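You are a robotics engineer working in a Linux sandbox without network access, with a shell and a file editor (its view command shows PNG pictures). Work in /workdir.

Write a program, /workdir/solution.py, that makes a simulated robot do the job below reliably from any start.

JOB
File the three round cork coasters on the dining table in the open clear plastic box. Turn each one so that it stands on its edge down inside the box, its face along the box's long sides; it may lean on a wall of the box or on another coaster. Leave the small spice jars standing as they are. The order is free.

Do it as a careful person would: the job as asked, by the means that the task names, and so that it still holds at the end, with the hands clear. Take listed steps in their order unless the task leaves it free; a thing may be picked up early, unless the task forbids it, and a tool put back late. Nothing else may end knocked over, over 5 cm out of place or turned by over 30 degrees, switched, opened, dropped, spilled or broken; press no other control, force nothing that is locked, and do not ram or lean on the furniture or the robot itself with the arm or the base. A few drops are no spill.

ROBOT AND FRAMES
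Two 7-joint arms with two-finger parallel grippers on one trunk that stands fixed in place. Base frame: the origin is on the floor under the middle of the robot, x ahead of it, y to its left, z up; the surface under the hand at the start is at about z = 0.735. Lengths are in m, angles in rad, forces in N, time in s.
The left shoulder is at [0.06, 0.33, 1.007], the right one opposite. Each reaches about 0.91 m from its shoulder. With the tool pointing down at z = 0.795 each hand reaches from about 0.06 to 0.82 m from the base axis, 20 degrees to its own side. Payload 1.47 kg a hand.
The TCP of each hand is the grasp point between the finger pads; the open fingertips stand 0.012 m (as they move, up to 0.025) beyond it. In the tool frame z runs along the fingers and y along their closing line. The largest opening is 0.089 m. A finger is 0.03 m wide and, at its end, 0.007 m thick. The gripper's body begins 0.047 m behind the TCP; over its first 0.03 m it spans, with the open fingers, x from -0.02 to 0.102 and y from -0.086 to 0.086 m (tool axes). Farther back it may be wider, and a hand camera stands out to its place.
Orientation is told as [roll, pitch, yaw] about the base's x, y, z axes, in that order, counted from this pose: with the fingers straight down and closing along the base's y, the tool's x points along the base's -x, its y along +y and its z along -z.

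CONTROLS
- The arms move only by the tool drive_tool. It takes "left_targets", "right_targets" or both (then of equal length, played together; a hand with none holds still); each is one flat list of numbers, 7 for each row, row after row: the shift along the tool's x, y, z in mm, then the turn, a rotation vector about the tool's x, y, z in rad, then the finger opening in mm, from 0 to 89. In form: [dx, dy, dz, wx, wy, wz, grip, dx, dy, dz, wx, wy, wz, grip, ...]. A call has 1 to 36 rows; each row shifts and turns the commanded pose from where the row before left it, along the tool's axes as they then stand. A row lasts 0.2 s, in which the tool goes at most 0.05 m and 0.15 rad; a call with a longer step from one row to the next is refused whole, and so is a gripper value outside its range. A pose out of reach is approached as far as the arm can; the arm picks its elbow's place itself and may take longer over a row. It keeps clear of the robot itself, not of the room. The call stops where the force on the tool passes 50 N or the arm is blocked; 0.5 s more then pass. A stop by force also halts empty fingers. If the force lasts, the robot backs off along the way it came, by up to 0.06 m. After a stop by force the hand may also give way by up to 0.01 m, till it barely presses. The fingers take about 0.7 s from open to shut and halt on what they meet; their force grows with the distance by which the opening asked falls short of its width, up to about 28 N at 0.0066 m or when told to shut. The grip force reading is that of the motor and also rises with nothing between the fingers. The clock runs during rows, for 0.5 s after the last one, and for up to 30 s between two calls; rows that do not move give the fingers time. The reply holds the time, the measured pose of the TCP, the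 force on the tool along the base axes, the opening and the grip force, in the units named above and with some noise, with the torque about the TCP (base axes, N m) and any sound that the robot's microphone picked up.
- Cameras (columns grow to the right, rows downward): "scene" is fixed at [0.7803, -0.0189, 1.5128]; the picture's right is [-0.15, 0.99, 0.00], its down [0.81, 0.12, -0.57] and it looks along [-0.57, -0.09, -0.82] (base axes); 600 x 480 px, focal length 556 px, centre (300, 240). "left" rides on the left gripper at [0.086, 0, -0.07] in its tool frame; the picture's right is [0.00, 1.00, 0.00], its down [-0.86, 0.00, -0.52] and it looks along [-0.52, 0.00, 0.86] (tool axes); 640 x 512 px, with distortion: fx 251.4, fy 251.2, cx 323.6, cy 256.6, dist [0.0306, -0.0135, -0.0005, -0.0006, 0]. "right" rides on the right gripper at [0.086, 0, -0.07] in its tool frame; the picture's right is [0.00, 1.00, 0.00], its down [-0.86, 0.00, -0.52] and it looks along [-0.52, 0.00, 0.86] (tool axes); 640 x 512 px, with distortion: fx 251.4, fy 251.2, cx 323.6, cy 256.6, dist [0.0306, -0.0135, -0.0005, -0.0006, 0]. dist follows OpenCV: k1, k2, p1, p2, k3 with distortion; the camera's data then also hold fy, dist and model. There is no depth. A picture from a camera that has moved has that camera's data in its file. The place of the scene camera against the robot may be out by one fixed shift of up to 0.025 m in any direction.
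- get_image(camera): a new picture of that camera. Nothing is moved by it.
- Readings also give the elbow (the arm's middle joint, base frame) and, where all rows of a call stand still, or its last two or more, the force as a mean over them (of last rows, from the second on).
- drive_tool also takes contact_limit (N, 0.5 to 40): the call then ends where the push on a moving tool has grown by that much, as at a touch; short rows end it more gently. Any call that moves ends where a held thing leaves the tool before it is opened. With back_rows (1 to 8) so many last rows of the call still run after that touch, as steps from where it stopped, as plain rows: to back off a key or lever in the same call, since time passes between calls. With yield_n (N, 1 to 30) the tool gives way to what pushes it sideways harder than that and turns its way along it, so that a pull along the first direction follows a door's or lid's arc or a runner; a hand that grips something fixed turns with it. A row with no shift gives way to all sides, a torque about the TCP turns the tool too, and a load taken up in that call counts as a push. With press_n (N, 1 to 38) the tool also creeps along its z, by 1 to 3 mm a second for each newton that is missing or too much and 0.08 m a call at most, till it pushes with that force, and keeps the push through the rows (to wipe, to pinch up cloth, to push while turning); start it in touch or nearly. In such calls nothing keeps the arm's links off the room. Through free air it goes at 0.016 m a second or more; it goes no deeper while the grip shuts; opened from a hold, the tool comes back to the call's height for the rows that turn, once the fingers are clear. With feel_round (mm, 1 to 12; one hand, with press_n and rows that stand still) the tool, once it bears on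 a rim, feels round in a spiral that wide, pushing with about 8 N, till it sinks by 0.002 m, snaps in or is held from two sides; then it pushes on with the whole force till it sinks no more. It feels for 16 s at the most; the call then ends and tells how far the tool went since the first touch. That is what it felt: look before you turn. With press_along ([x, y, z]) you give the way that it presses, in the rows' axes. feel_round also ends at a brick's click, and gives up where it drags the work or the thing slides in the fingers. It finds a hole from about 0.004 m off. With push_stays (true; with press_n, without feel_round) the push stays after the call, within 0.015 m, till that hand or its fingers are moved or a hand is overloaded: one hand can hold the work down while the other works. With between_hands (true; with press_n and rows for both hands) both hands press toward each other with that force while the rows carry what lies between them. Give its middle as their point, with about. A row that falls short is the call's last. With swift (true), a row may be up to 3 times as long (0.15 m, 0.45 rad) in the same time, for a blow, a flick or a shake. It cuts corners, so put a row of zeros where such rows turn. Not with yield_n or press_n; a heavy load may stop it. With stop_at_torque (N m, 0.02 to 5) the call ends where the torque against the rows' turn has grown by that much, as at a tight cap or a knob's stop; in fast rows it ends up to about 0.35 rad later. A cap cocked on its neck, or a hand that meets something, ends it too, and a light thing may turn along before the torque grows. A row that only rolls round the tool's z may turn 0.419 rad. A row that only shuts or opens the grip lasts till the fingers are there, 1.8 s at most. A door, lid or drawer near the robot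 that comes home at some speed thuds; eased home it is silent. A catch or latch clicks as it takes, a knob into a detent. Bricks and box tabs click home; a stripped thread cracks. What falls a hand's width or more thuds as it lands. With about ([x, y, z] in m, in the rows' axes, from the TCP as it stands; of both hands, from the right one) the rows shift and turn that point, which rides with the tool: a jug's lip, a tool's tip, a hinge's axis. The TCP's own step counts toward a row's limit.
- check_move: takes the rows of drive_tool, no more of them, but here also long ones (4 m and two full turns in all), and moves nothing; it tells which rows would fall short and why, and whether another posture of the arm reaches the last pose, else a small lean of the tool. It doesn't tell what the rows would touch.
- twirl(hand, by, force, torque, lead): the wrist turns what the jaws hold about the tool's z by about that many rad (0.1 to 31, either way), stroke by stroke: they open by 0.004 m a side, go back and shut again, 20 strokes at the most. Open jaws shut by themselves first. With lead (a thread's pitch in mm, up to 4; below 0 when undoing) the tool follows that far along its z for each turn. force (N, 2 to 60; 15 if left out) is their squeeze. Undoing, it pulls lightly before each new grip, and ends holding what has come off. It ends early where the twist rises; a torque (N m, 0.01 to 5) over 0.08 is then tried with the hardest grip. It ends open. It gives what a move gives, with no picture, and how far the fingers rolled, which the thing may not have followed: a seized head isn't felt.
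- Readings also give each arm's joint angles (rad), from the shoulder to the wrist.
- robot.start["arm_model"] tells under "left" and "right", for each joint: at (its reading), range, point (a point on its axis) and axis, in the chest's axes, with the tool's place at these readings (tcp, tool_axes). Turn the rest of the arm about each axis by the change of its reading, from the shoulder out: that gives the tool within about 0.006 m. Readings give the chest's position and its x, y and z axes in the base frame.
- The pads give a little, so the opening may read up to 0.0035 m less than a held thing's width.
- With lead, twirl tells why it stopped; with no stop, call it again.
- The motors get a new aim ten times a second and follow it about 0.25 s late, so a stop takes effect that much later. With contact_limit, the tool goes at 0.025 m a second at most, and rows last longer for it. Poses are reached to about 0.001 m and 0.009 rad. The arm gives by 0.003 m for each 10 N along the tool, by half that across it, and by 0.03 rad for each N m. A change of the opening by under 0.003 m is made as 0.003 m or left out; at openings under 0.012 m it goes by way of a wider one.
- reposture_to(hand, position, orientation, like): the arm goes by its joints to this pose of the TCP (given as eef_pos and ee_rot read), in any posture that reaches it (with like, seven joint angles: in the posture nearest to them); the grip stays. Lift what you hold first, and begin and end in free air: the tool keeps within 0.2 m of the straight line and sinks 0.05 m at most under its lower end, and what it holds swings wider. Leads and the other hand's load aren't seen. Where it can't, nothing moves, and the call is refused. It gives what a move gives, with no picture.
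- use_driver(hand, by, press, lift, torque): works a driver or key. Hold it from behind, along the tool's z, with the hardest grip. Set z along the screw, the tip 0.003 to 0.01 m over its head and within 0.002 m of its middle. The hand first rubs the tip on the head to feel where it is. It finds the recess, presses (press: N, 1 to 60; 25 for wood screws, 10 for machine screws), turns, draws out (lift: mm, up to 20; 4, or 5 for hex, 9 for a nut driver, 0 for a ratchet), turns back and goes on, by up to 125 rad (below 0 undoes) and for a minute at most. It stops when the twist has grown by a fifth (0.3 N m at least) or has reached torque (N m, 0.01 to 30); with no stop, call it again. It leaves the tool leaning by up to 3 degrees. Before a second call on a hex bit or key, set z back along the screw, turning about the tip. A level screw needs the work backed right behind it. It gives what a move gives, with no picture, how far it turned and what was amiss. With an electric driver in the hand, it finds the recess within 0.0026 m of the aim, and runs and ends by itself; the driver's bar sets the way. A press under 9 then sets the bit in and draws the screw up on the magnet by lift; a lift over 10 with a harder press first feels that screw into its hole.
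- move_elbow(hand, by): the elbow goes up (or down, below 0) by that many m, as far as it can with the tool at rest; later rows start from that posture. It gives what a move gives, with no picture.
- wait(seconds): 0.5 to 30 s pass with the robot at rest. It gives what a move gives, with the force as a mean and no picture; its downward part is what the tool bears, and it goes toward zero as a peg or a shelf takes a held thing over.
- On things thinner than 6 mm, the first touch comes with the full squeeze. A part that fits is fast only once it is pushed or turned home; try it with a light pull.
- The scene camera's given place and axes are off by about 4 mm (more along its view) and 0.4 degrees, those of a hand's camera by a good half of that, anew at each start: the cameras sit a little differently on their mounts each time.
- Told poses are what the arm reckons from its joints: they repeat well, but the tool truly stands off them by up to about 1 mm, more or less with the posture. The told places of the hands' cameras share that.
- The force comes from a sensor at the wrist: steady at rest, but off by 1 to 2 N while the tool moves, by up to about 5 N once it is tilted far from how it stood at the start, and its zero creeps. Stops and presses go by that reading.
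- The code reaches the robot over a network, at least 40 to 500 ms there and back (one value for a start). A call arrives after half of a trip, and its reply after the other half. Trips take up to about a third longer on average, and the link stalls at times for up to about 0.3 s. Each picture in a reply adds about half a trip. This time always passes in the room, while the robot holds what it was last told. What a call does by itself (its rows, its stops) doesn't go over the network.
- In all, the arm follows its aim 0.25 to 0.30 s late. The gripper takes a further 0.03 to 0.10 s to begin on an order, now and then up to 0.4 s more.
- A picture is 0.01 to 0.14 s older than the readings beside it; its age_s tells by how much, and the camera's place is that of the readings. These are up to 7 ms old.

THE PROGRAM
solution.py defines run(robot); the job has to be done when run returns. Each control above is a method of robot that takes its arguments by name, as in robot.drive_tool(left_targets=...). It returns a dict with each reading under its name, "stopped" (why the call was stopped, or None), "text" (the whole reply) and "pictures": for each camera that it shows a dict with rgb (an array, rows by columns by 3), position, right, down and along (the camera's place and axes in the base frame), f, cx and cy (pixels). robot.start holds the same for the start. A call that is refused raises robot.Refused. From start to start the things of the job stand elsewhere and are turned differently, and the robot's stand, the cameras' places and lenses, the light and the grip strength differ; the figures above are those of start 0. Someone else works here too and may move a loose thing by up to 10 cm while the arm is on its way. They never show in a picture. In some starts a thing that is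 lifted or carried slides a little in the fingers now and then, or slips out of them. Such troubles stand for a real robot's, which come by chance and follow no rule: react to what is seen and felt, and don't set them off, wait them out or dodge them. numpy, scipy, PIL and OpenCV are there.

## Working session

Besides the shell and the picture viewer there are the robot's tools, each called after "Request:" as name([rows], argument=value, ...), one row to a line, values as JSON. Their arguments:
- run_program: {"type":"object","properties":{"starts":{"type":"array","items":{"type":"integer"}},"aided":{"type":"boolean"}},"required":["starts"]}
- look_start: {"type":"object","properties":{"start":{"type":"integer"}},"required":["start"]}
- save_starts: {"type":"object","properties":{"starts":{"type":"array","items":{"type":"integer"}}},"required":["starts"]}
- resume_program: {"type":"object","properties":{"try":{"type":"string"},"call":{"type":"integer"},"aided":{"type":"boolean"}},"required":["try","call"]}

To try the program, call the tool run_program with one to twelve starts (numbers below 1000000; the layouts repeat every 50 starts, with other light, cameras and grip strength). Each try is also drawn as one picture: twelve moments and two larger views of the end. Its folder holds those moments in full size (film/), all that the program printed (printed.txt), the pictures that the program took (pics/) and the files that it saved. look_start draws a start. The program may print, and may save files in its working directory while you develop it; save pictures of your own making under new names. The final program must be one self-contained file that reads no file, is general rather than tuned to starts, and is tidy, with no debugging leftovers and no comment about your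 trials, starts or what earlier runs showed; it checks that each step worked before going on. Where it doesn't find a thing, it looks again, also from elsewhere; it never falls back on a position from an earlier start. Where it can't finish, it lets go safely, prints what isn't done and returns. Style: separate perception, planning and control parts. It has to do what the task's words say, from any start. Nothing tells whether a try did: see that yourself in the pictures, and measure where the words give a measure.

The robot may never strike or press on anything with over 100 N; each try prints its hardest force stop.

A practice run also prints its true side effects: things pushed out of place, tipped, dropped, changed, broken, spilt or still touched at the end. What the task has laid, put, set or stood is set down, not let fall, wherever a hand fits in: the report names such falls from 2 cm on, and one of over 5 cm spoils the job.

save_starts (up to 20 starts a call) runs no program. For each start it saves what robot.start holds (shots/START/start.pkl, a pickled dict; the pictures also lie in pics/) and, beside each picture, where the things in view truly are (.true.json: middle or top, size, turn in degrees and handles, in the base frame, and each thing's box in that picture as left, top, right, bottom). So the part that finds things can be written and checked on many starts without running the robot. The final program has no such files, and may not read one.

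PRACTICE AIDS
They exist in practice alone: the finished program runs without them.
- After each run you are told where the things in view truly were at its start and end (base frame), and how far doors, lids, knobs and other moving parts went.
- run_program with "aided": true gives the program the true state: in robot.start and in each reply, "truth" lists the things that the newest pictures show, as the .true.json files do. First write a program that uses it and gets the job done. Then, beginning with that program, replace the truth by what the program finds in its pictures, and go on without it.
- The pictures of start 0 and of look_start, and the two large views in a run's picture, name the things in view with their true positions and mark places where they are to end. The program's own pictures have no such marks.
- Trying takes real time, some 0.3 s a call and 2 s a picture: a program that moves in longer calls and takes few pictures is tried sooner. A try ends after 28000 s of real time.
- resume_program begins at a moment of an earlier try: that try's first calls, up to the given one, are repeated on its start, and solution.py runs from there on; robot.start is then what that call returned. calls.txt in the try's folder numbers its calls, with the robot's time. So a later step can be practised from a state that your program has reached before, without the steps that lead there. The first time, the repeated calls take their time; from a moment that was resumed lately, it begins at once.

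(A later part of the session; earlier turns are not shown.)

View /workdir/dev/v.png

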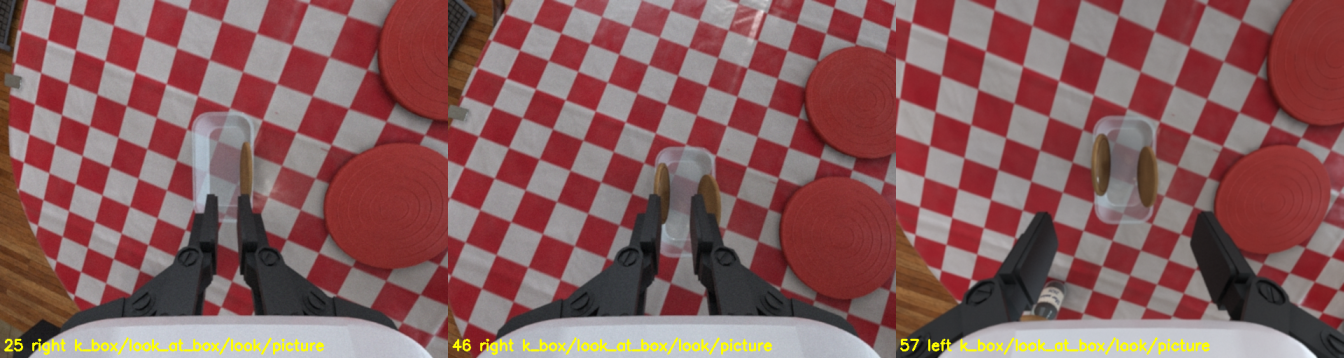

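```bash
cd /workdir && ls dev src && wc -l src/* && cat src/a_head.py && cat src/c_plan.py
```

```text
dev:
aided_job.py
b_see_v1.py
base.py
build.sh
c_plan_v1.py
cache.py
cam.py
data.py
e.py
end.py
exp1.py
exp2.py
exp_place.py
feat.py
hist.py
inj_drop.py
kin.py
lm.py
logger.py
mont.py
ov0.png
ov1.png
ov2.py
overview.py
p1.txt
p2.txt
plan.txt
plan_test.py
sets.py
src_v2
stress.py
t1.py
t10.py
t11.py
t12.py
t13.py
t14.py
t15.py
t16.py
t17.py
t18.py
t19.py
t2.py
t20.py
t21.py
t3.py
t4.py
t5.py
t6.py
t7.py
t8.py
t9.py
v.png
wrap.py

src:
a_head.py
b_see.py
c_plan.py
d_control.py
e_job.py
  120 src/a_head.py
  306 src/b_see.py
  438 src/c_plan.py
   94 src/d_control.py
  331 src/e_job.py
 1289 total
"""File the cork coasters that lie on the spice jars upright in the clear box.

Each coaster is pinched by its faces where it overhangs its jar, turned upright, stood on the
floor of the box by touch and left leaning on a long wall or on the coaster before it.
Lengths are in metres, angles in radians, places in the robot's base frame.
"""
import itertools
from collections import namedtuple

import cv2
import numpy as np
from scipy.ndimage import map_coordinates
from scipy.optimize import linear_sum_assignment, minimize
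from scipy.spatial.transform import Rotation

# ======================================================================================
# The things, the hand and shared geometry
# ======================================================================================

TABLE = 0.735
COASTERS = 3
COASTER_RADIUS, COASTER_THICKNESS = 0.047, 0.006
JAR_RADIUS, JAR_TOP = 0.023, TABLE + 0.096
BOX_HALF = np.array([0.081, 0.045])
BOX_FLOOR, BOX_RIM = TABLE + 0.004, TABLE + 0.061
WALLS = (1, -1)                                    # the box's long walls, along its short axis
WALL_LEAN, WALL_OFFSET = np.radians(7), 0.035      # of a coaster that stands against a long wall

HANDS = ("left", "right")
SIDE = {"left": 1, "right": -1}
FULL_OPENING = 0.089
TOOL_DOWN = np.diag([-1.0, 1.0, -1.0])
CAMERA_PLACE = np.array([0.086, 0.0, -0.07])
UP = np.array([0.0, 0.0, 1.0])

Pose = namedtuple("Pose", "p R")
Disc = namedtuple("Disc", "centre normal")


def unit(v):
    v = np.asarray(v, float)
    return v / np.maximum(np.linalg.norm(v, axis=-1, keepdims=True), 1e-12)


def heading(angle):
    return np.array([np.cos(angle), np.sin(angle), 0.0])


def turn(rotvec):
    return Rotation.from_rotvec(rotvec).as_matrix()


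def frame(z, y):
    """Tool axes with the fingers along z and their closing line as near to y as can be."""
    z = unit(z)
    y = unit(y - z * np.dot(y, z))
    return np.column_stack([np.cross(y, z), y, z])


def shifted(pose, by):
    return Pose(pose.p + by, pose.R)


def plane_axes(normal):
    """Two axes of the plane with this normal; the second one points up the slope."""
    level = np.cross(UP, normal)
    level = unit(level) if np.linalg.norm(level) > 1e-6 else heading(0)
    return level, np.cross(normal, level)


def slope(disc):
    """Angle of the disc against the table: 0 lying, pi/2 standing."""
    return np.arccos(min(1.0, abs(disc.normal[2])))


def flat_distance(a, b):
    return np.linalg.norm((np.asarray(a) - b)[..., :2], axis=-1)


class Box(namedtuple("Box", "x y yaw")):
    """The box's place on the table; its own axes are long, short and up."""

    @property
    def centre(self):
        return np.array([self.x, self.y, 0.0])

    @property
    def axes(self):
        return turn(UP * self.yaw)

    def to_base(self, points):
        return np.asarray(points) @ self.axes.T + self.centre

    def to_own(self, points):
        return (np.asarray(points) - self.centre) @ self.axes


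class Stand(namedtuple("Stand", "wall lean along offset twist")):
    """How a coaster stands in the box: the wall it leans to, its lean, its place along the box,
    its distance from the box's middle line at the rim's height, and its turn out of line."""

    @property
    def lane(self):
        """The distance of its foot from the box's middle line."""
        return self.offset - (BOX_RIM - BOX_FLOOR) * np.tan(self.lean)

    @property
    def overreach(self):
        """How far it would stick through the box's walls."""
        ends = abs(self.along) + COASTER_RADIUS - BOX_HALF[0]
        sides = max(abs(self.offset), abs(self.lane) + 0.006) + COASTER_THICKNESS / 2 - BOX_HALF[1]
        return max(ends, sides, 0)

    def disc(self, box):
        length = heading(box.yaw + self.twist)
        rise = UP * np.cos(self.lean) + self.wall * np.cross(UP, length) * np.sin(self.lean)
        foot = box.to_base([self.along, self.wall * self.lane, BOX_FLOOR])
        return Disc(foot + rise * COASTER_RADIUS, np.cross(rise, length))


# ======================================================================================
# Planning: the arms' kinematics, what they could touch, and the choice of ways
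# ======================================================================================

PINCH_OPENING, RELEASE_OPENING, TIPPING_OPENING = 0.024, 0.013, 0.020
FINGER_TIP, FINGER_WIDTH = 0.025, 0.030
# The middle of a pinched coaster in the hand's axes. One that is to stand against another is taken
# by its shoulder, so that the fingers stay outside the other's outline and cannot tip it.
MIDDLE_GRIP = np.array([0.0, 0.0, 0.050])
SHOULDER_GRIPS = np.array([[0.031, 0, 0.046], [-0.031, 0, 0.046], [0.014, 0, 0.054], [-0.014, 0, 0.054]])
SHALLOWEST_GRIP = FINGER_TIP + COASTER_RADIUS - 0.006
# A coaster is wider than the jaws open: one that lies on the table is taken by its rim, off its middle.
RIM_GRIPS = np.array([[0.036, 0, 0.009], [-0.034, 0, 0.009]])
RIM_OPENING = 0.075
STAND_OFF = 0.045            # way in from beside a coaster
HOVER = 0.115                # height over a grasp at which the hand travels
TRAVEL_HEIGHT = JAR_TOP + HOVER
ENTRY = 0.125                # height of a coaster's foot over the box's floor before it goes in
LAST_DROP = 0.022            # the part of the way down that is felt
TIPPING_LEAN = np.radians(5)                 # a coaster let go at this lean comes to rest on its wall
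LANE_PITCH = COASTER_THICKNESS + 0.001
WALL_SHIFT, NEXT_SHIFT = 0.011, 0.016        # stagger along the box
CLEARANCE, COMFORT = 0.008, 0.04
GOOD_ENOUGH = 2.0            # the cost of a way that ends the search for a better one

# Balls (x, y, z, radius) that cover the hand in its own axes, with nearly shut fingers.
HAND_BALLS = np.array(
    [(x, y, 0.012, 0.012) for x in (-0.007, 0.007) for y in (-0.008, 0.008)]
    + [(0, s * y, z, r) for s in (-1, 1) for y, z, r in
       ((0.018, -0.018, 0.020), (0.042, -0.048, 0.022), (0.025, -0.074, 0.034), (0.022, -0.112, 0.040))]
    + [(-0.040, 0, -0.092, 0.032), (0.055, 0, -0.100, 0.020), (0.088, 0, -0.076, 0.028),
       (0, 0, -0.158, 0.062), (0, 0, -0.205, 0.048), (0, 0, -0.252, 0.052)])
OPEN_FINGER_BALLS = np.array([(0, s * y, z, r) for s in (-1, 1) for y, z, r in
                              ((0.049, 0.0, 0.016), (0.060, -0.030, 0.022), (0.068, -0.060, 0.022))])

Cylinder = namedtuple("Cylinder", "centre axis radius half_height")


def coaster_solid(disc):
    return Cylinder(disc.centre, disc.normal, COASTER_RADIUS, COASTER_THICKNESS / 2)


def column(place, radius, top):
    return Cylinder(np.array([place[0], place[1], (top + TABLE) / 2]), UP, radius, (top - TABLE) / 2)


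TRUNK = column([-0.03, 0], 0.04, 1.6)


def held_balls(grip):
    """Balls round the rim of a pinched coaster whose middle is at grip in the hand's axes."""
    angles = np.linspace(0, 2 * np.pi, 16, endpoint=False)
    ring = (COASTER_RADIUS - 0.005) * np.column_stack([np.cos(angles), 0 * angles, np.sin(angles)])
    return np.column_stack([ring + grip, np.full(len(ring), 0.006)])


class Arm:
    """Kinematics of one arm; every method works on many postures at once."""

    def __init__(self, start, hand):
        model = start["arm_model"][hand]
        chest, chest_axes = np.array(start["chest position"]), np.array(start["chest axes"])
        self.rest, self.limits = np.array(model["at"]), np.array(model["range"])
        self.points = np.array(model["point"]) @ chest_axes + chest
        self.axes = unit(np.array(model["axis"]) @ chest_axes)
        tool_axes = Rotation.from_matrix((np.array(model["tool_axes"]) @ chest_axes).T).as_matrix()
        self.tool = Pose(np.array(model["tcp"]) @ chest_axes + chest, tool_axes)
        self.shoulder = self.points[0]
        self.cross = np.array([np.cross(np.eye(3), axis) for axis in self.axes])

    def chain(self, q):
        """A point on each joint's axis, the axes, and the tool's pose."""
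        change = (q - self.rest)[..., None, None]
        joints = np.eye(3) + np.sin(change) * self.cross + (1 - np.cos(change)) * (self.cross @ self.cross)
        R, shift = np.tile(np.eye(3), (len(q), 1, 1)), np.zeros((len(q), 3))
        points, axes = np.zeros((2, len(q), 7, 3))
        for i in range(7):
            points[:, i], axes[:, i] = R @ self.points[i] + shift, R @ self.axes[i]
            R = R @ joints[:, i]
            shift = points[:, i] - R @ self.points[i]
        return points, axes, Pose(R @ self.tool.p + shift, R @ self.tool.R)

    def follow(self, q, path):
        """Postures along tool paths, moving the joints as little as possible, as the robot does."""
        postures, reached = [], np.ones(len(q), bool)
        for step in range(path.p.shape[1]):
            before = q
            for _ in range(3):
                points, axes, tool = self.chain(q)
                twist = np.cross(tool.R, path.R[:, step], axis=1).sum(axis=2) / 2
                miss = np.concatenate([path.p[:, step] - tool.p, 0.25 * twist], axis=1)
                Jt = np.concatenate([np.cross(axes, tool.p[:, None] - points), 0.25 * axes], axis=2)
                move = Jt @ np.linalg.solve(Jt.transpose(0, 2, 1) @ Jt + 2e-5 * np.eye(6), miss[..., None])
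                q = q + np.clip(move[..., 0], -0.4, 0.4)
            reached &= (np.linalg.norm(miss, axis=1) < 0.002) & (np.abs(q - before).max(axis=1) < 0.55)
            postures.append(q)
        return np.stack(postures, axis=1), reached

    def balls(self, q, load=None):
        """Centres and radii of balls that cover the arm, from the shoulder out to its load."""
        points, axes, tool = self.chain(q)
        shoulder, elbow, wrist, across = points[:, 0], points[:, 3], points[:, 4], axes[:, 5]
        back = axes[:, 4] * np.sign(np.sum(axes[:, 4] * (elbow - wrist), axis=1, keepdims=True))
        links = [((shoulder + elbow) / 2, 0.075), (elbow, 0.085), (wrist + 0.25 * back, 0.06),
                 (wrist + 0.16 * back, 0.06), (wrist + 0.08 * back, 0.075),
                 (wrist + 0.06 * across, 0.052), (wrist - 0.06 * across, 0.052),
                 ((wrist + tool.p - 0.22 * tool.R[:, :, 2]) / 2, 0.052)]
        own = HAND_BALLS if load is None else np.vstack([HAND_BALLS, load])
        carried = tool.p[:, None] + own[:, :3] @ tool.R.transpose(0, 2, 1)
        centres = np.concatenate([np.stack([c for c, _ in links], axis=1), carried], axis=1)
        return centres, np.concatenate([[r for _, r in links], own[:, 3]])

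    def strain(self, q):
        """0 for an easy posture, 1 or more near a joint's end or with the elbow stretched."""
        spare = np.minimum(q - self.limits[:, 0], self.limits[:, 1] - q).min(axis=-1)
        points = self.chain(q)[0]
        span = np.linalg.norm(points[:, 4] - points[:, 0], axis=-1)
        return np.maximum(np.clip((0.35 - spare) / 0.27, 0, None), np.clip((span - 0.61) / 0.033, 0, None))


def solid_distance(excess):
    """Signed distance from a solid, given by how much a point exceeds it in each direction."""
    return np.linalg.norm(np.maximum(excess, 0), axis=-1) + np.minimum(excess.max(axis=-1), 0)


class Room(namedtuple("Room", "solids box filed other_arm")):
    """What an arm has to keep clear of: cylinders, the box and what stands in it, the other arm and the table."""

    def without(self, disc):
        return self._replace(solids=[s for s in self.solids if np.linalg.norm(s.centre - disc.centre) > 0.01])

    def cleared(self, place):
        """The room without whatever is at this place on the table."""
        return self._replace(solids=[s for s in self.solids if flat_distance(s.centre, place) > 0.03])

    def clearance(self, arm, q, load=None):
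        centres, radii = arm.balls(q, load)
        gaps = [centres[..., 2] - TABLE + CLEARANCE]
        for solid in self.solids + [coaster_solid(stand.disc(self.box)) for stand in self.filed]:
            offset = centres - solid.centre
            along = offset @ solid.axis
            across = np.sqrt(np.maximum(np.sum(offset ** 2, axis=-1) - along ** 2, 0))
            gaps.append(solid_distance(np.stack([across - solid.radius, abs(along) - solid.half_height], -1)))
        if self.box is not None:
            gaps.append(solid_distance(abs(self.box.to_own(centres) - UP * TABLE) - [*BOX_HALF, BOX_RIM - TABLE]))
        gap = (np.min(gaps, axis=0) - radii).min(axis=1)

        others, other_radii = self.other_arm
        apart = np.sum(centres ** 2, -1)[..., None] + np.sum(others ** 2, -1) - 2 * centres @ others.T
        gap = np.minimum(gap, (np.sqrt(abs(apart)) - other_radii - radii[:, None]).min(axis=(1, 2)) - 0.03)
        outer, outer_radii = centres[:, 3:], radii[3:]
        trunk = np.hypot(flat_distance(outer, arm.shoulder), np.maximum(outer[..., 2] - arm.shoulder[2], 0)) - 0.06
        trunk = np.minimum(trunk, np.linalg.norm(outer - arm.shoulder, axis=-1) - 0.10)
        gap = np.minimum(gap, (trunk - outer_radii).min(axis=1))
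        upper_arm = np.linalg.norm(centres[:, 8:, None] - centres[:, None, :2], axis=-1) - radii[:2]
        return np.minimum(gap, (upper_arm - radii[8:, None]).min(axis=(1, 2)))


def glide(start, end, steps, long_way=False, ease=False):
    """Tool poses from start to end: straight, swinging the fingers' direction while rolling about it."""
    t = np.linspace(0, 1, steps + 1)[1:]
    if ease:
        t = t - np.sin(2 * np.pi * t) / (4 * np.pi)
    axis = np.cross(start.R[:, 2], end.R[:, 2])
    swing = unit(axis) * np.arctan2(np.linalg.norm(axis), start.R[:, 2] @ end.R[:, 2])
    rest = (turn(swing) @ start.R).T @ end.R
    roll = np.arctan2(rest[1, 0], rest[0, 0])
    if long_way:
        roll -= 2 * np.pi * np.sign(roll)
    R = turn(t[:, None] * swing) @ start.R @ turn(t[:, None] * UP * roll)
    return Pose(start.p + t[:, None] * (end.p - start.p), R)


# One stretch of a way: where it ends, whether it rolls the long way round, what is near, what is held.
Leg = namedtuple("Leg", "end long_way room load", defaults=(False, None, None))
Way = namedtuple("Way", "cost risk q pose legs details")


def extend(arm, options, steps):
    """Try out options (way so far, further legs, their price, details); return the ways that work, best first."""
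    ways = [Way(way.cost + price, 0, way.q, way.pose, way.legs + list(legs), {**way.details, **details})
            for way, legs, price, details in options]
    for index, count in zip(range(-len(steps), 0), steps):
        if not ways:
            break
        paths = [glide(way.pose, way.legs[index].end, count, way.legs[index].long_way) for way in ways]
        start = np.array([way.q for way in ways])
        postures, reached = arm.follow(start, Pose(*map(np.array, zip(*paths))))
        kept = []
        for way, q in itertools.compress(zip(ways, postures), reached):
            leg = way.legs[index]
            strain = arm.strain(q)
            if strain.max() > max(1, strain[0]) or strain[-1] > 1:
                continue
            gap = leg.room.clearance(arm, q, leg.load)
            if gap.min() < min(CLEARANCE, gap[0]) or gap[-1] < CLEARANCE:
                continue
            travel = np.abs(np.diff(np.vstack([way.q, q]), axis=0)).sum()
            risk = max(way.risk, 0.6 * strain.max() ** 2 + 1.5 * max(0, 1 - gap.min() / COMFORT) ** 2)
            kept.append(way._replace(cost=way.cost + 0.04 * travel + risk - way.risk, risk=risk, q=q[-1], pose=leg.end))
        ways = kept
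    return sorted(ways, key=lambda way: way.cost)


def easy_posture(arm, pose):
    """The posture for a tool pose near pointing down that has the elbow up and the joints well off their ends."""
    seeds = np.array([[swing, 0.2, 0, 2.0, 0, 1.0, roll] for swing in (-0.5, 0, 0.5) for roll in (-2, 0, 2)], float)
    paths = [glide(Pose(p, R), pose, 20) for p, R in zip(*arm.chain(seeds)[2])]
    q, reached = arm.follow(seeds, Pose(*map(np.array, zip(*paths))))
    q = q[:, -1]
    return q[np.argmin(abs(q[:, 2]) + abs(q[:, 4]) + 5 * arm.strain(q) + 100 * ~reached)]


def travel(arm, way, goals, room, load=None):
    """Ways on to any of the goals (pose, price, details), rolling the hand either way round."""
    options = [(way, [Leg(pose, long_way, room, load)], price, details)
               for pose, price, details in goals for long_way in (False, True)]
    return extend(arm, options, [24])


def pinch_poses(disc, R, grip):
    """Over, beside and at a coaster that is taken with the hand's axes R."""
    lifted = disc.normal * np.sign(disc.normal[2]) * 0.001
    at = Pose(disc.centre + lifted - R @ grip, R)
    beside = shifted(at, -R[:, 2] * STAND_OFF)
    return shifted(beside, UP * HOVER), beside, at


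def plan_pinch(arm, way, disc, room, grip):
    """Ways to pinch a coaster on its jar and to lift it, from the robot's side, where the table is bare.

    The hand may first swing out sideways: that brings the wrist up, clear of the table.
    """
    near = room.cleared(disc.centre)
    outward = np.arctan2(*(disc.centre - arm.shoulder)[1::-1])
    swung = travel(arm, way, [(pinch_poses(disc, frame(heading(outward + off), sign * UP), grip)[0], 0, {"swing": off, "sign": sign})
                              for off in (-1.0, 1.0) for sign in (1, -1)], room)
    options = []
    for off in np.radians(np.arange(-110, 111, 5)) - outward:
        starts = [(way, sign, long_way) for sign in (1, -1) for long_way in (False, True)]
        starts += [(w, w.details["sign"], False) for w in swung if 0 < off / w.details["swing"] < 1]
        for start, sign, long_way in starts:
            R = frame(heading(outward + off), sign * UP)
            over, beside, at = pinch_poses(disc, R, grip)
            legs = [Leg(over, long_way, room), Leg(beside, False, near), Leg(at, False, near),
                    Leg(shifted(at, UP * HOVER), False, near, held_balls(grip))]
            options.append((start, legs, 0.3 * off ** 2, {"pinch": R}))
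    return extend(arm, options, [24, 5, 3, 4])


# Where a coaster is to stand: the wall it leans to (+1 or -1 along the box's short axis), its foot's
# place along the box and from the box's middle line, and the coasters it leans on; and how the hand
# holds it there: its lean to that wall, the hand's slant in the coaster's plane and its facing.
Slot = namedtuple("Slot", "wall along lane behind lean slant facing")


def slot_poses(box, slot, grip):
    """Hand poses over the box, inside its rim, just over its floor and at the floor."""
    wall = slot.wall * box.axes[:, 1]
    rise = UP * np.cos(slot.lean) + wall * np.sin(slot.lean)
    normal = np.cross(rise, box.axes[:, 0])
    R = frame(turn(normal * slot.slant) @ -rise, slot.facing * normal)
    foot = box.to_base([slot.along, slot.wall * slot.lane, BOX_FLOOR])
    at = Pose(foot + rise * COASTER_RADIUS - R @ grip, R)
    inward = -wall * 0.010 * (slot.lean > 0)
    return (shifted(at, rise * ENTRY + inward), shifted(at, rise * 0.04 + inward),
            shifted(at, rise * LAST_DROP + inward * 0.3), at)


def free_slot(box, filed, wall):
    """The next free place at this wall, with the hand straight behind the coaster."""
    row = [stand for stand in filed if stand.wall == wall]
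    if not row:
        return Slot(wall, wall * WALL_SHIFT, Stand(wall, WALL_LEAN, 0, WALL_OFFSET, 0).lane, [], WALL_LEAN, 0, 1)
    front = min(row, key=lambda stand: stand.lane)
    return Slot(wall, -np.copysign(NEXT_SHIFT, front.along), front.lane - LANE_PITCH, [stand.disc(box) for stand in row],
                max(front.lean - np.radians(2), TIPPING_LEAN), 0, 1)


def fingertips(pose):
    """Points along the ends of the nearly shut fingers."""
    return pose.p + np.linspace(-0.5, 0.5, 7)[:, None] * pose.R[:, 0] * FINGER_WIDTH + pose.R[:, 2] * FINGER_TIP


def release_height(at, behind):
    """How far short of this pose the hand has to stop for its fingers to clear the rim and these coasters."""
    tips = fingertips(at)
    height = max(0.0, BOX_RIM + 0.003 - tips[:, 2].min())
    for disc in behind:
        across, up = np.array(plane_axes(disc.normal)) @ (tips - disc.centre).T
        outline = np.sqrt(np.maximum((COASTER_RADIUS + 0.002) ** 2 - across ** 2, 0))
        height = max(height, np.max(outline - up))
    return height


def tipping_pose(box, slot, pose):
    """Where the opened hand has to go from this pose for its trailing finger to tip the coaster to its wall."""
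    height = fingertips(pose)[:, 2].min() - BOX_FLOOR
    play = (TIPPING_OPENING - COASTER_THICKNESS) / 2
    return shifted(pose, slot.wall * box.axes[:, 1] * (height * (np.tan(TIPPING_LEAN) - np.tan(slot.lean)) + play))


def priced_slots(box, filed, grip, walls):
    """Every way to stand the next coaster, with its price, the cheapest first.

    Far from the robot the hand may lean back from the wall; it then tips the coaster over after letting go.
    """
    slots = []
    for free, back, slant, facing in itertools.product([free_slot(box, filed, wall) for wall in walls],
                                                       np.radians([0, 7, 14, 21]), np.radians(range(-36, 37, 12)), (1, -1)):
        slot = free._replace(lean=free.lean - back, slant=slant, facing=facing)
        fall = release_height(slot_poses(box, slot, grip)[-1], slot.behind)
        tipping = back * (20 if slot.behind else 2.5)
        slots.append((tipping + 2 * slant ** 2 + (fall / 0.010) ** 2, slot))
    return sorted(slots, key=lambda priced: priced[0])


def plan_filing(arm, ways, room, grip, walls):
    """Ways on from these ways that stand the pinched coaster at one of these walls, best first."""
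    load, slots, found = held_balls(grip), priced_slots(room.box, room.filed, grip, walls), []
    outside = room._replace(box=None, filed=[])
    for first in range(0, len(slots), 16):
        if not ways or found and found[0].cost < ways[0].cost + slots[first][0] + 0.6:
            break
        options = []
        for price, slot in slots[first:first + 16]:
            over, _, _, at = slot_poses(room.box, slot, grip)
            for way, long_way in itertools.product(ways, (False, True)):
                legs = [Leg(over, long_way, room, load), Leg(shifted(at, UP * 0.002), False, outside, load)]
                options.append((way, legs, price, {"slot": slot}))
        found = sorted(found + extend(arm, options, [24, 5]), key=lambda way: way.cost)
    return found


def bare_walls(filed):
    return [wall for wall in WALLS if all(stand.wall != wall for stand in filed)]


def plan_coaster(arms, ways, rooms, disc, walls, grips):
    """The best way to file this coaster at one of these walls, or None; its details tell how."""
    best = None
    for grip in grips:
        for hand in HANDS:
            start = ways[hand]._replace(details={"hand": hand, "disc": disc, "grip": grip})
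            pinched = plan_pinch(arms[hand], start, disc, rooms[hand], grip)
            for way in plan_filing(arms[hand], pinched[:4], rooms[hand].without(disc), grip, walls)[:1]:
                if best is None or way.cost < best.cost:
                    best = way
        if best and best.cost < GOOD_ENOUGH:
            break
    return best


def plan_next(arms, ways, rooms, lying):
    """Share out the coasters, one to each bare wall and the rest against those; return the way to begin with."""
    filed = rooms[HANDS[0]].filed
    bare = bare_walls(filed)
    lined = filed + [Stand(wall, WALL_LEAN, wall * WALL_SHIFT, WALL_OFFSET, 0) for wall in bare]
    later = {hand: room._replace(filed=lined) for hand, room in rooms.items()}
    options = [[plan_coaster(arms, ways, rooms, disc, [wall], [MIDDLE_GRIP]) for wall in bare]
               + [plan_coaster(arms, ways, later, disc, WALLS, SHOULDER_GRIPS)] for disc in lying]
    costs = np.array([[way.cost if way else 100 for way in row] for row in options])
    places = list(range(len(bare))) + [len(bare)] * max(len(lying) - len(bare), 0)
    shared = [options[row][places[col]] for row, col in zip(*linear_sum_assignment(costs[:, places] ** 2))]
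    due = [way for way in shared if way and bool(way.details["slot"].behind) != bool(bare)]
    return max(due, key=lambda way: way.cost, default=None)


def plan_inspection(arm, way, room):
    """Ways to a pose from which the hand's camera looks down between the box's long walls."""
    goals = []
    for lean, slant, facing in itertools.product((0, 0.3, -0.3), (0, 0.35, -0.35), (1, -1)):
        over = slot_poses(room.box, Slot(1, 0, 0, [], lean, slant, facing), MIDDLE_GRIP)[0]
        aside = room.box.to_own(over.p + over.R @ CAMERA_PLACE)[1]
        goals.append((shifted(over, -aside * room.box.axes[:, 1]), 3 * lean ** 2 + slant ** 2, {}))
    return travel(arm, way, goals, room)


def repinch_poses(box, stand, slant, facing):
    """Over and at a coaster that has slumped on the box's rim, and the grip that the rim leaves room for."""
    slot = Slot(stand.wall, stand.along, stand.lane, [], stand.lean, slant, facing)
    at = slot_poses(box, slot, MIDDLE_GRIP)[-1]
    grip = MIDDLE_GRIP + UP * release_height(at, []) / -at.R[2, 2]
    over, _, _, at = slot_poses(box, slot, grip)
    return over, at, grip


def plan_repinch(arm, way, room, stand):
    """Ways to pinch a slumped coaster by its top, clear of the others in the box."""
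    others = [coaster_solid(other.disc(room.box)) for other in room.filed if other is not stand]
    near = room._replace(solids=room.solids + others, box=None, filed=[])
    options = []
    for slant, facing, long_way in itertools.product(np.radians(range(-36, 37, 12)), (1, -1), (False, True)):
        over, at, grip = repinch_poses(room.box, stand, slant, facing)
        if grip[2] < SHALLOWEST_GRIP:
            legs = [Leg(over, long_way, room), Leg(at, False, near)]
            options.append((way, legs, 4 * slant ** 2, {"slant": slant, "facing": facing}))
    return extend(arm, options, [24, 5])


def plan_laying(arm, ways, room, jars, level, grip, load):
    """Ways on from these ways that lay the held coaster on one of the jars; level is a hand's axes that suit."""
    options = []
    for way, jar, angle in itertools.product(ways, jars, np.radians(range(-180, 180, 20))):
        R = turn(UP * angle) @ level
        at = Pose(np.append(jar[:2], JAR_TOP + COASTER_THICKNESS / 2) - R @ grip, R)
        for long_way in (False, True):
            legs = [Leg(shifted(at, UP * HOVER), long_way, room, load), Leg(at, False, room.cleared(jar), load)]
            options.append((way, legs, 0.1 * angle ** 2, {"jar": jar}))
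    return extend(arm, options, [24, 4])


def plan_salvage(arm, way, room, disc, jars):
    """Ways to take a coaster off the table by its rim and to lay it on one of the jars."""
    found = []
    for grip in RIM_GRIPS:
        options = []
        for angle, long_way in itertools.product(np.radians(range(0, 360, 15)), (False, True)):
            R = turn(UP * angle) @ TOOL_DOWN
            low = Pose(disc.centre - R @ grip + UP * LAST_DROP, R)
            over = shifted(low, UP * (TRAVEL_HEIGHT - low.p[2]))
            stops = ((over, long_way), (low, False), (over, False))
            options.append((way, [Leg(*stop, room, OPEN_FINGER_BALLS) for stop in stops], 0, {"grip": grip}))
        for taken in extend(arm, options, [24, 8, 4])[:2]:
            found += plan_laying(arm, [taken], room, jars, taken.pose.R, grip, OPEN_FINGER_BALLS)[:1]
    return sorted(found, key=lambda way: way.cost)


def station(hand, place, tilt):
    """A pose high over the table, place being mirrored for the right hand, whose camera looks down and inwards."""
    side = SIDE[hand]
    return Pose(np.multiply(place, [1, side, 1]), turn([-side * tilt, 0, 0]) @ turn(-side * UP * np.pi / 2) @ TOOL_DOWN)


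PARKING = ((0.42, 0.42, 1.06), 0.3)
LOOKOUTS = [((0.50, 0.15, 1.07), 0.08), ((0.62, 0.30, 1.02), 0.0), ((0.40, 0.40, 1.07), -0.1)]
```

```bash
cd /workdir && cat src/d_control.py src/e_job.py
```

```text
# ======================================================================================
# Control: checked motions of the two hands
# ======================================================================================

Pace = namedtuple("Pace", "shift turn")      # the most per row of 0.2 s
BRISK, CARRY, CAREFUL = Pace(0.048, 0.145), Pace(0.035, 0.13), Pace(0.012, 0.06)
NUDGE, FEEL = Pace(0.004, 0.02), Pace(0.002, 0.02)
MOST_ROWS = 36


class Setback(Exception):
    """A step did not go as planned."""


class Hands:
    def __init__(self, robot):
        self.robot, self.reading = robot, robot.start
        self.opening = {hand: FULL_OPENING for hand in HANDS}

    def pose(self, hand):
        R = Rotation.from_euler("xyz", self.reading[f"{hand}_ee_rot"]).as_matrix() @ TOOL_DOWN
        return Pose(np.array(self.reading[f"{hand}_eef_pos"]), R)

    def joints(self, hand):
        return np.array(self.reading[f"{hand}_joint angles"])

    def holds(self, hand):
        """Whether something keeps the fingers farther apart than they are told to be."""
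        return self.reading[f"{hand}_width"] > self.opening[hand] + 0.002

    def _drive(self, hand, rows, **limits):
        rows = np.column_stack([rows, np.full(len(rows), 1000 * self.opening[hand])])
        for first in range(0, len(rows), MOST_ROWS):
            targets = {f"{hand}_targets": rows[first:first + MOST_ROWS].ravel().tolist()}
            try:
                self.reading = self.robot.drive_tool(**targets, **limits)
            except self.robot.Refused as refusal:
                raise Setback(f"a move of the {hand} hand was refused: {refusal}") from refusal
            if self.reading["stopped"]:
                break
        return self.reading["stopped"]

    def _rows(self, hand, legs, pace):
        start, rows = self.pose(hand), []
        for leg in legs:
            fine = self._steps(start, glide(start, leg.end, 40, leg.long_way))
            length = np.linalg.norm(fine.reshape(-1, 2, 3), axis=2).sum(axis=0) / [1000 * pace.shift, pace.turn]
            ease = pace is not FEEL
            count = int(length.max() * (1.5 if ease else 1)) + 1
            rows.append(self._steps(start, glide(start, leg.end, count, leg.long_way, ease)))
            start = leg.end
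        return np.vstack(rows)

    @staticmethod
    def _steps(start, path):
        p, R = np.vstack([start.p, path.p]), np.concatenate([start.R[None], path.R])
        back = R[:-1].transpose(0, 2, 1)
        shifts = (back @ np.diff(p, axis=0)[..., None])[..., 0]
        return np.column_stack([1000 * shifts, Rotation.from_matrix(back @ R[1:]).as_rotvec()])

    def follow(self, hand, legs, pace, **limits):
        """Go along the legs and make sure of having arrived."""
        stopped = self._drive(hand, self._rows(hand, legs, pace), **limits)
        pose, goal = self.pose(hand), legs[-1].end
        if stopped:
            raise Setback(f"the {hand} hand was stopped: {stopped}")
        if np.linalg.norm(pose.p - goal.p) > 0.008 or np.linalg.norm(pose.R - goal.R) > 0.07:
            raise Setback(f"the {hand} hand fell short of its goal")

    def move(self, hand, goals, pace, **limits):
        self.follow(hand, [Leg(goal) for goal in goals], pace, **limits)

    def feel_for(self, hand, goal, force=3.0):
        """Creep towards the goal; tell whether something was met on the way."""
        return bool(self._drive(hand, self._rows(hand, [Leg(goal)], FEEL), contact_limit=force))

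    def set_opening(self, hand, opening):
        self.opening[hand] = opening
        self._drive(hand, np.zeros((2, 6)))

    def reposture(self, hand, pose, like):
        """Go to the pose by the joints; tell whether the arm found a way."""
        orientation = Rotation.from_matrix(pose.R @ TOOL_DOWN).as_euler("xyz")
        try:
            self.reading = self.robot.reposture_to(hand=hand, position=pose.p.tolist(),
                                                   orientation=orientation.tolist(), like=like.tolist())
        except self.robot.Refused:
            return False
        return not self.reading["stopped"]

    def picture(self, camera):
        return self.robot.get_image(camera=camera)["pictures"][camera]


# ======================================================================================
# The job: look, pinch, file, check, and make good what has gone amiss
# ======================================================================================

MOST_SETBACKS = 8
UPRIGHT = np.radians(22)     # the most that a filed coaster may lean

# A coaster in a hand: the hand's axes at which it lies level, where in the hand it was taken and
# where it is now, and the wall it is meant for (None if it is to be laid on a jar).
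Hold = namedtuple("Hold", "hand level taken grip wall")


def same_way_round(box, before):
    """The box looks alike from both ends: give it the yaw that is nearest to its earlier one."""
    if before is None:
        return box
    return box._replace(yaw=before.yaw + (box.yaw - before.yaw + np.pi / 2) % np.pi - np.pi / 2)


class Job:
    def __init__(self, robot):
        self.hands = Hands(robot)
        self.arms = {hand: Arm(robot.start, hand) for hand in HANDS}
        self.mounts = {hand: measure_mount(View(robot.start["pictures"][hand], np.zeros(3)),
                                           self.hands.pose(hand), robot.start[f"{hand}_width"]) for hand in HANDS}
        self.box, self.bare_jars = None, []
        # The coasters: on jars, on the table, in the box and in a hand.
        self.lying, self.fallen, self.filed, self.hold = [], [], [], None

    def run(self):
        for _ in range(MOST_SETBACKS):
            try:
                self.survey()
                while step := self.next_step():
                    step()
                break
            except Setback as setback:
                print(f"Setback: {setback}.")
                self.withdraw()
        self.finish()

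    def next_step(self):
        if self.hold:
            return self.file_held if self.hold.wall else self.lay_held
        if self.slumped():
            return self.pinch_slumped
        if self.lying:
            return self.pinch_next
        return self.salvage if self.fallen else None

    def finish(self):
        if self.hold:
            try:
                self.lay_held()
            except Setback as setback:
                print(f"A coaster could not be put down: {setback}.")
                self.withdraw()
        upright = len(self.filed) - len(self.slumped())
        print("All coasters stand in the box." if upright == COASTERS else
              f"Not done: only {upright} of {COASTERS} coasters are seen to stand upright in the box.")

    # ---- what is known

    def look(self, hand):
        return View(self.hands.picture(hand), self.mounts[hand])

    def here(self, hand):
        return Way(0, 0, self.hands.joints(hand), self.hands.pose(hand), [], {"hand": hand})

    def room(self, hand):
        other = HANDS[1 - HANDS.index(hand)]
        centres, radii = self.arms[other].balls(self.hands.joints(other)[None], OPEN_FINGER_BALLS)
        jars = self.bare_jars + [disc.centre for disc in self.lying]
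        solids = [coaster_solid(disc) for disc in self.lying] + [column(jar, JAR_RADIUS, JAR_TOP) for jar in jars]
        solids += [TRUNK, column(self.arms[other].shoulder, 0.08, 1.08)]
        return Room(solids, self.box, self.filed, (centres[0], radii))

    def best_way(self, purpose, plan, *details):
        """The best way that this planner finds for either hand."""
        ways = [way for hand in HANDS for way in plan(self.arms[hand], self.here(hand), self.room(hand), *details)]
        if not ways:
            raise Setback(f"no hand has a way to {purpose}")
        return min(ways, key=lambda way: way.cost)

    def slumped(self):
        return [stand for stand in self.filed if stand.lean > UPRIGHT]

    def outside(self):
        """The coasters that are known to be outside the box."""
        held = [held_disc(self.hands.pose(self.hold.hand), self.hold.grip)] if self.hold else []
        return self.lying + self.fallen + held

    def survey(self):
        """Find the box and every coaster, looking from further places while something is missing."""
        views = []
        for lookout in LOOKOUTS:
            for hand in HANDS:
                if not self.hands.holds(hand):
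                    self.go_to(hand, station(hand, *lookout))
                views.append(self.look(hand))
                self.park(hand)
            self.lying, self.fallen, box = find_lying(views, JAR_TOP), find_fallen(views), find_box(views)
            self.bare_jars = [jar for jar in self.bare_jars
                              if all(flat_distance(disc.centre, jar) > 0.03 for disc in self.lying)]
            if box is None:
                continue
            self.box = same_way_round(box, self.box)
            if len(self.outside()) < COASTERS and not self.hold:
                self.inspect_box()
            if len(self.outside()) + len(self.filed) >= COASTERS:
                return
        if box is None:
            raise Setback("the box is not to be seen")

    def look_at_box(self, hand):
        view = self.look(hand)
        box = follow_box(view, self.box)
        if box is None:
            raise Setback("the box is not where it was")
        self.box = box
        return view

    def check_box(self, hand):
        view = self.look_at_box(hand)
        self.filed = find_standing(view, self.box, self.filed, self.outside())

    def inspect_box(self):
        way = self.best_way("look into the box", plan_inspection)
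        hand = way.details["hand"]
        self.hands.follow(hand, way.legs, BRISK)
        self.check_box(hand)
        self.park(hand)

    def check_hold(self):
        if not self.hands.holds(self.hold.hand):
            self.hold = None
            raise Setback("the coaster is not in the fingers")

    def look_past_held(self, hand):
        """See where the box is, what stands in it and how far the held coaster has slid."""
        view, pose = self.look_at_box(hand), self.hands.pose(hand)
        self.check_hold()
        grip = fit_held(view, pose, self.hold.taken)
        if grip is not None:
            self.hold = self.hold._replace(grip=grip)
        self.filed = follow_standing(view, self.box, self.filed, self.outside())

    def look_at_lying(self, hand, planned):
        """The exact place of a level coaster under the hand."""
        view = self.look(hand)
        disc = fit_lying(view, planned.centre)
        if cork_score(view, disc) < 0.6 or np.linalg.norm(disc.centre - planned.centre) > 0.015:
            raise Setback("the coaster is not where it was")
        return Disc(np.append(disc.centre[:2], planned.centre[2]), UP)

    # ---- moving about

    def go_to(self, hand, pose):
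        arm = self.arms[hand]
        if self.hands.reposture(hand, pose, easy_posture(arm, pose)):
            return
        ways = travel(arm, self.here(hand), [(pose, 0, {})], self.room(hand))
        if not ways:
            raise Setback(f"the {hand} hand finds no free way")
        self.hands.follow(hand, ways[0].legs, CARRY)

    def park(self, hand):
        self.go_to(hand, station(hand, *PARKING))

    def withdraw(self):
        """Bring both hands up and out of the way, whatever they were at."""
        for hand in HANDS:
            try:
                pose = self.hands.pose(hand)
                if pose.p[2] < TRAVEL_HEIGHT:
                    if not self.hands.holds(hand):
                        self.hands.set_opening(hand, max(self.hands.opening[hand], RELEASE_OPENING))
                        pose = shifted(pose, -pose.R[:, 2] * STAND_OFF)
                    self.hands.move(hand, [pose, shifted(pose, UP * max(TRAVEL_HEIGHT - pose.p[2], 0))], CAREFUL)
                self.park(hand)
            except Setback as setback:
                print(f"Setback: {setback}.")
        if self.hold and not self.hands.holds(self.hold.hand):
            self.hold = None

    def take(self, hand, level, grip, wall):
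        self.hands.set_opening(hand, 0 if wall else RIM_OPENING)
        self.hold = Hold(hand, level, grip, grip, wall)
        self.check_hold()

    # ---- from a jar into the box

    def pinch_next(self):
        way = plan_next(self.arms, {hand: self.here(hand) for hand in HANDS},
                        {hand: self.room(hand) for hand in HANDS}, self.lying)
        if way is None:
            raise Setback("no hand can bring a coaster to the box")
        hand, planned, grip, R = (way.details[key] for key in ("hand", "disc", "grip", "pinch"))
        self.hands.set_opening(hand, PINCH_OPENING)
        self.hands.follow(hand, way.legs[:-5], BRISK)

        disc = self.look_at_lying(hand, planned)
        _, beside, at = pinch_poses(disc, R, grip)
        self.hands.move(hand, [beside], CARRY)
        if self.look(hand).cork.contrast(disc_body(disc))[0] < 0.2:
            raise Setback("the coaster is not before the fingers")
        self.hands.move(hand, [at], CAREFUL, contact_limit=5)
        self.take(hand, R, grip, way.details["slot"].wall)
        self.lying = [other for other in self.lying if other is not planned]
        self.bare_jars.append(disc.centre)
        self.hands.move(hand, [shifted(at, UP * HOVER)], CARRY)
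        self.check_hold()

    def carry_to_box(self, hand):
        """Bring the held coaster over its slot, anew if the box or the coaster turns out to have moved."""
        for _ in range(4):
            walls = bare_walls(self.filed) or WALLS
            for choice in ([self.hold.wall] if self.hold.wall in walls else [], walls):
                ways = plan_filing(self.arms[hand], [self.here(hand)], self.room(hand), self.hold.grip, choice)
                if ways:
                    break
            if not ways:
                raise Setback("the coaster cannot be brought over the box")
            slot = ways[0].details["slot"]
            self.hands.follow(hand, ways[0].legs[:1], CARRY)
            self.look_past_held(hand)
            over, pose = slot_poses(self.box, slot, self.hold.grip)[0], self.hands.pose(hand)
            if np.linalg.norm(over.p - pose.p) < 0.012 and np.linalg.norm(over.R - pose.R) < 0.2:
                return slot
        raise Setback("the hand does not come to rest over the box")

    def file_held(self):
        hand = self.hold.hand
        slot = self.carry_to_box(hand)
        over, inside, _, _ = slot_poses(self.box, slot, self.hold.grip)
        self.hands.move(hand, [shifted(over, (inside.p - over.p) * 0.65)], CAREFUL)
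        self.look_past_held(hand)

        free = free_slot(self.box, self.filed, slot.wall)
        slot = slot._replace(lane=free.lane, behind=free.behind)
        over, inside, low, at = slot_poses(self.box, slot, self.hold.grip)
        self.hands.move(hand, [inside, low], CAREFUL, contact_limit=5)
        self.check_hold()
        short = release_height(at, slot.behind)
        self.hands.feel_for(hand, shifted(at, unit(low.p - at.p) * (short if short else -0.005)))
        self.let_go(hand, slot)

        self.hands.move(hand, [shifted(over, -slot.wall * self.box.axes[:, 1] * 0.015)], CARRY)
        count = len(self.filed)
        self.check_box(hand)
        self.park(hand)
        if len(self.filed) < count:
            raise Setback("a coaster does not show in the box")

    def let_go(self, hand, slot):
        """Open and draw back; a coaster that is held leaning away from its wall is first tipped towards it."""
        tipping = slot.lean < TIPPING_LEAN
        self.hands.set_opening(hand, TIPPING_OPENING if tipping else RELEASE_OPENING)
        offset = slot.lane + (BOX_RIM - BOX_FLOOR) * np.tan(WALL_LEAN)
        self.hold, self.filed = None, [Stand(slot.wall, WALL_LEAN, slot.along, offset, 0)] + self.filed
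        pose = self.hands.pose(hand)
        if tipping:
            pose = tipping_pose(self.box, slot, pose)
            self.hands.move(hand, [pose], NUDGE)
        self.hands.move(hand, [shifted(pose, UP * 0.04 if tipping else -pose.R[:, 2] * 0.035)], CAREFUL)

    # ---- coasters that have slumped in the box or fallen on the table

    def pinch_slumped(self):
        """Draw a slumped coaster out of the box, to be filed anew."""
        planned = min(self.slumped(), key=lambda stand: stand.lane)
        way = self.best_way("a slumped coaster", plan_repinch, planned)
        hand = way.details["hand"]
        self.hands.set_opening(hand, PINCH_OPENING)
        self.hands.follow(hand, way.legs[:1], BRISK)

        others = [stand for stand in self.filed if stand is not planned]
        view = self.look(hand)
        stand = fit_standing(view, self.box, [planned], self.outside() + [other.disc(self.box) for other in others])
        if stand is None or abs(stand.lean - planned.lean) > 0.15:
            raise Setback("the slumped coaster is not where it was")
        over, at, grip = repinch_poses(self.box, stand, way.details["slant"], way.details["facing"])
        self.hands.move(hand, [shifted(at, -at.R[:, 2] * STAND_OFF)], CAREFUL)
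        self.hands.move(hand, [at], CAREFUL, contact_limit=4)
        self.take(hand, frame(heading(0), UP), grip, -stand.wall)
        self.filed = others
        self.hands.move(hand, [over], CAREFUL)
        self.hands.move(hand, [shifted(over, UP * 0.05)], CARRY)
        self.check_hold()

    def salvage(self):
        """Take a coaster off the table by its rim, to be laid on a jar, where its faces can be pinched."""
        way = self.best_way("a fallen coaster", plan_salvage, self.fallen[0], self.bare_jars)
        hand, grip, over = way.details["hand"], way.details["grip"], way.legs[0].end
        self.hands.set_opening(hand, FULL_OPENING)
        self.hands.follow(hand, way.legs[:1], BRISK)

        at = Pose(self.look_at_lying(hand, self.fallen[0]).centre - over.R @ grip, over.R)
        self.hands.move(hand, [shifted(at, UP * LAST_DROP)], CAREFUL, contact_limit=5)
        if not self.hands.feel_for(hand, shifted(at, -UP * 0.005)) or self.hands.pose(hand).p[2] > at.p[2] + 0.003:
            raise Setback("the fingers do not find the table beside the coaster")
        self.hands.move(hand, [shifted(self.hands.pose(hand), UP * 0.002)], NUDGE)
        self.take(hand, over.R, grip, None)
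        self.fallen = self.fallen[1:]
        self.hands.move(hand, [over], CAREFUL)
        self.check_hold()

    def lay_held(self):
        """Lay the held coaster on a bare jar."""
        hand, level, _, grip, wall = self.hold
        load = held_balls(grip) if wall else OPEN_FINGER_BALLS
        ways = plan_laying(self.arms[hand], [self.here(hand)], self.room(hand), self.bare_jars, level, grip, load)
        if not ways:
            raise Setback("no bare jar can be reached")
        jar, (over, at) = ways[0].details["jar"], (leg.end for leg in ways[0].legs)
        self.hands.follow(hand, ways[0].legs[:1], CARRY)
        self.hands.move(hand, [shifted(at, UP * LAST_DROP)], CAREFUL)
        self.check_hold()
        self.bare_jars = [other for other in self.bare_jars if other is not jar]
        if not self.hands.feel_for(hand, shifted(at, -UP * 0.005), force=2):
            raise Setback("the jar is not where it was")
        self.hands.set_opening(hand, PINCH_OPENING if wall else FULL_OPENING)
        self.hold = None
        self.lying.append(Disc(at.p + at.R @ grip, UP))
        clear = shifted(self.hands.pose(hand), -at.R[:, 2] * STAND_OFF)
        self.hands.move(hand, [clear, shifted(clear, UP * (over.p[2] - clear.p[2]))], CAREFUL)
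        self.park(hand)


def run(robot):
    Job(robot).run()
```

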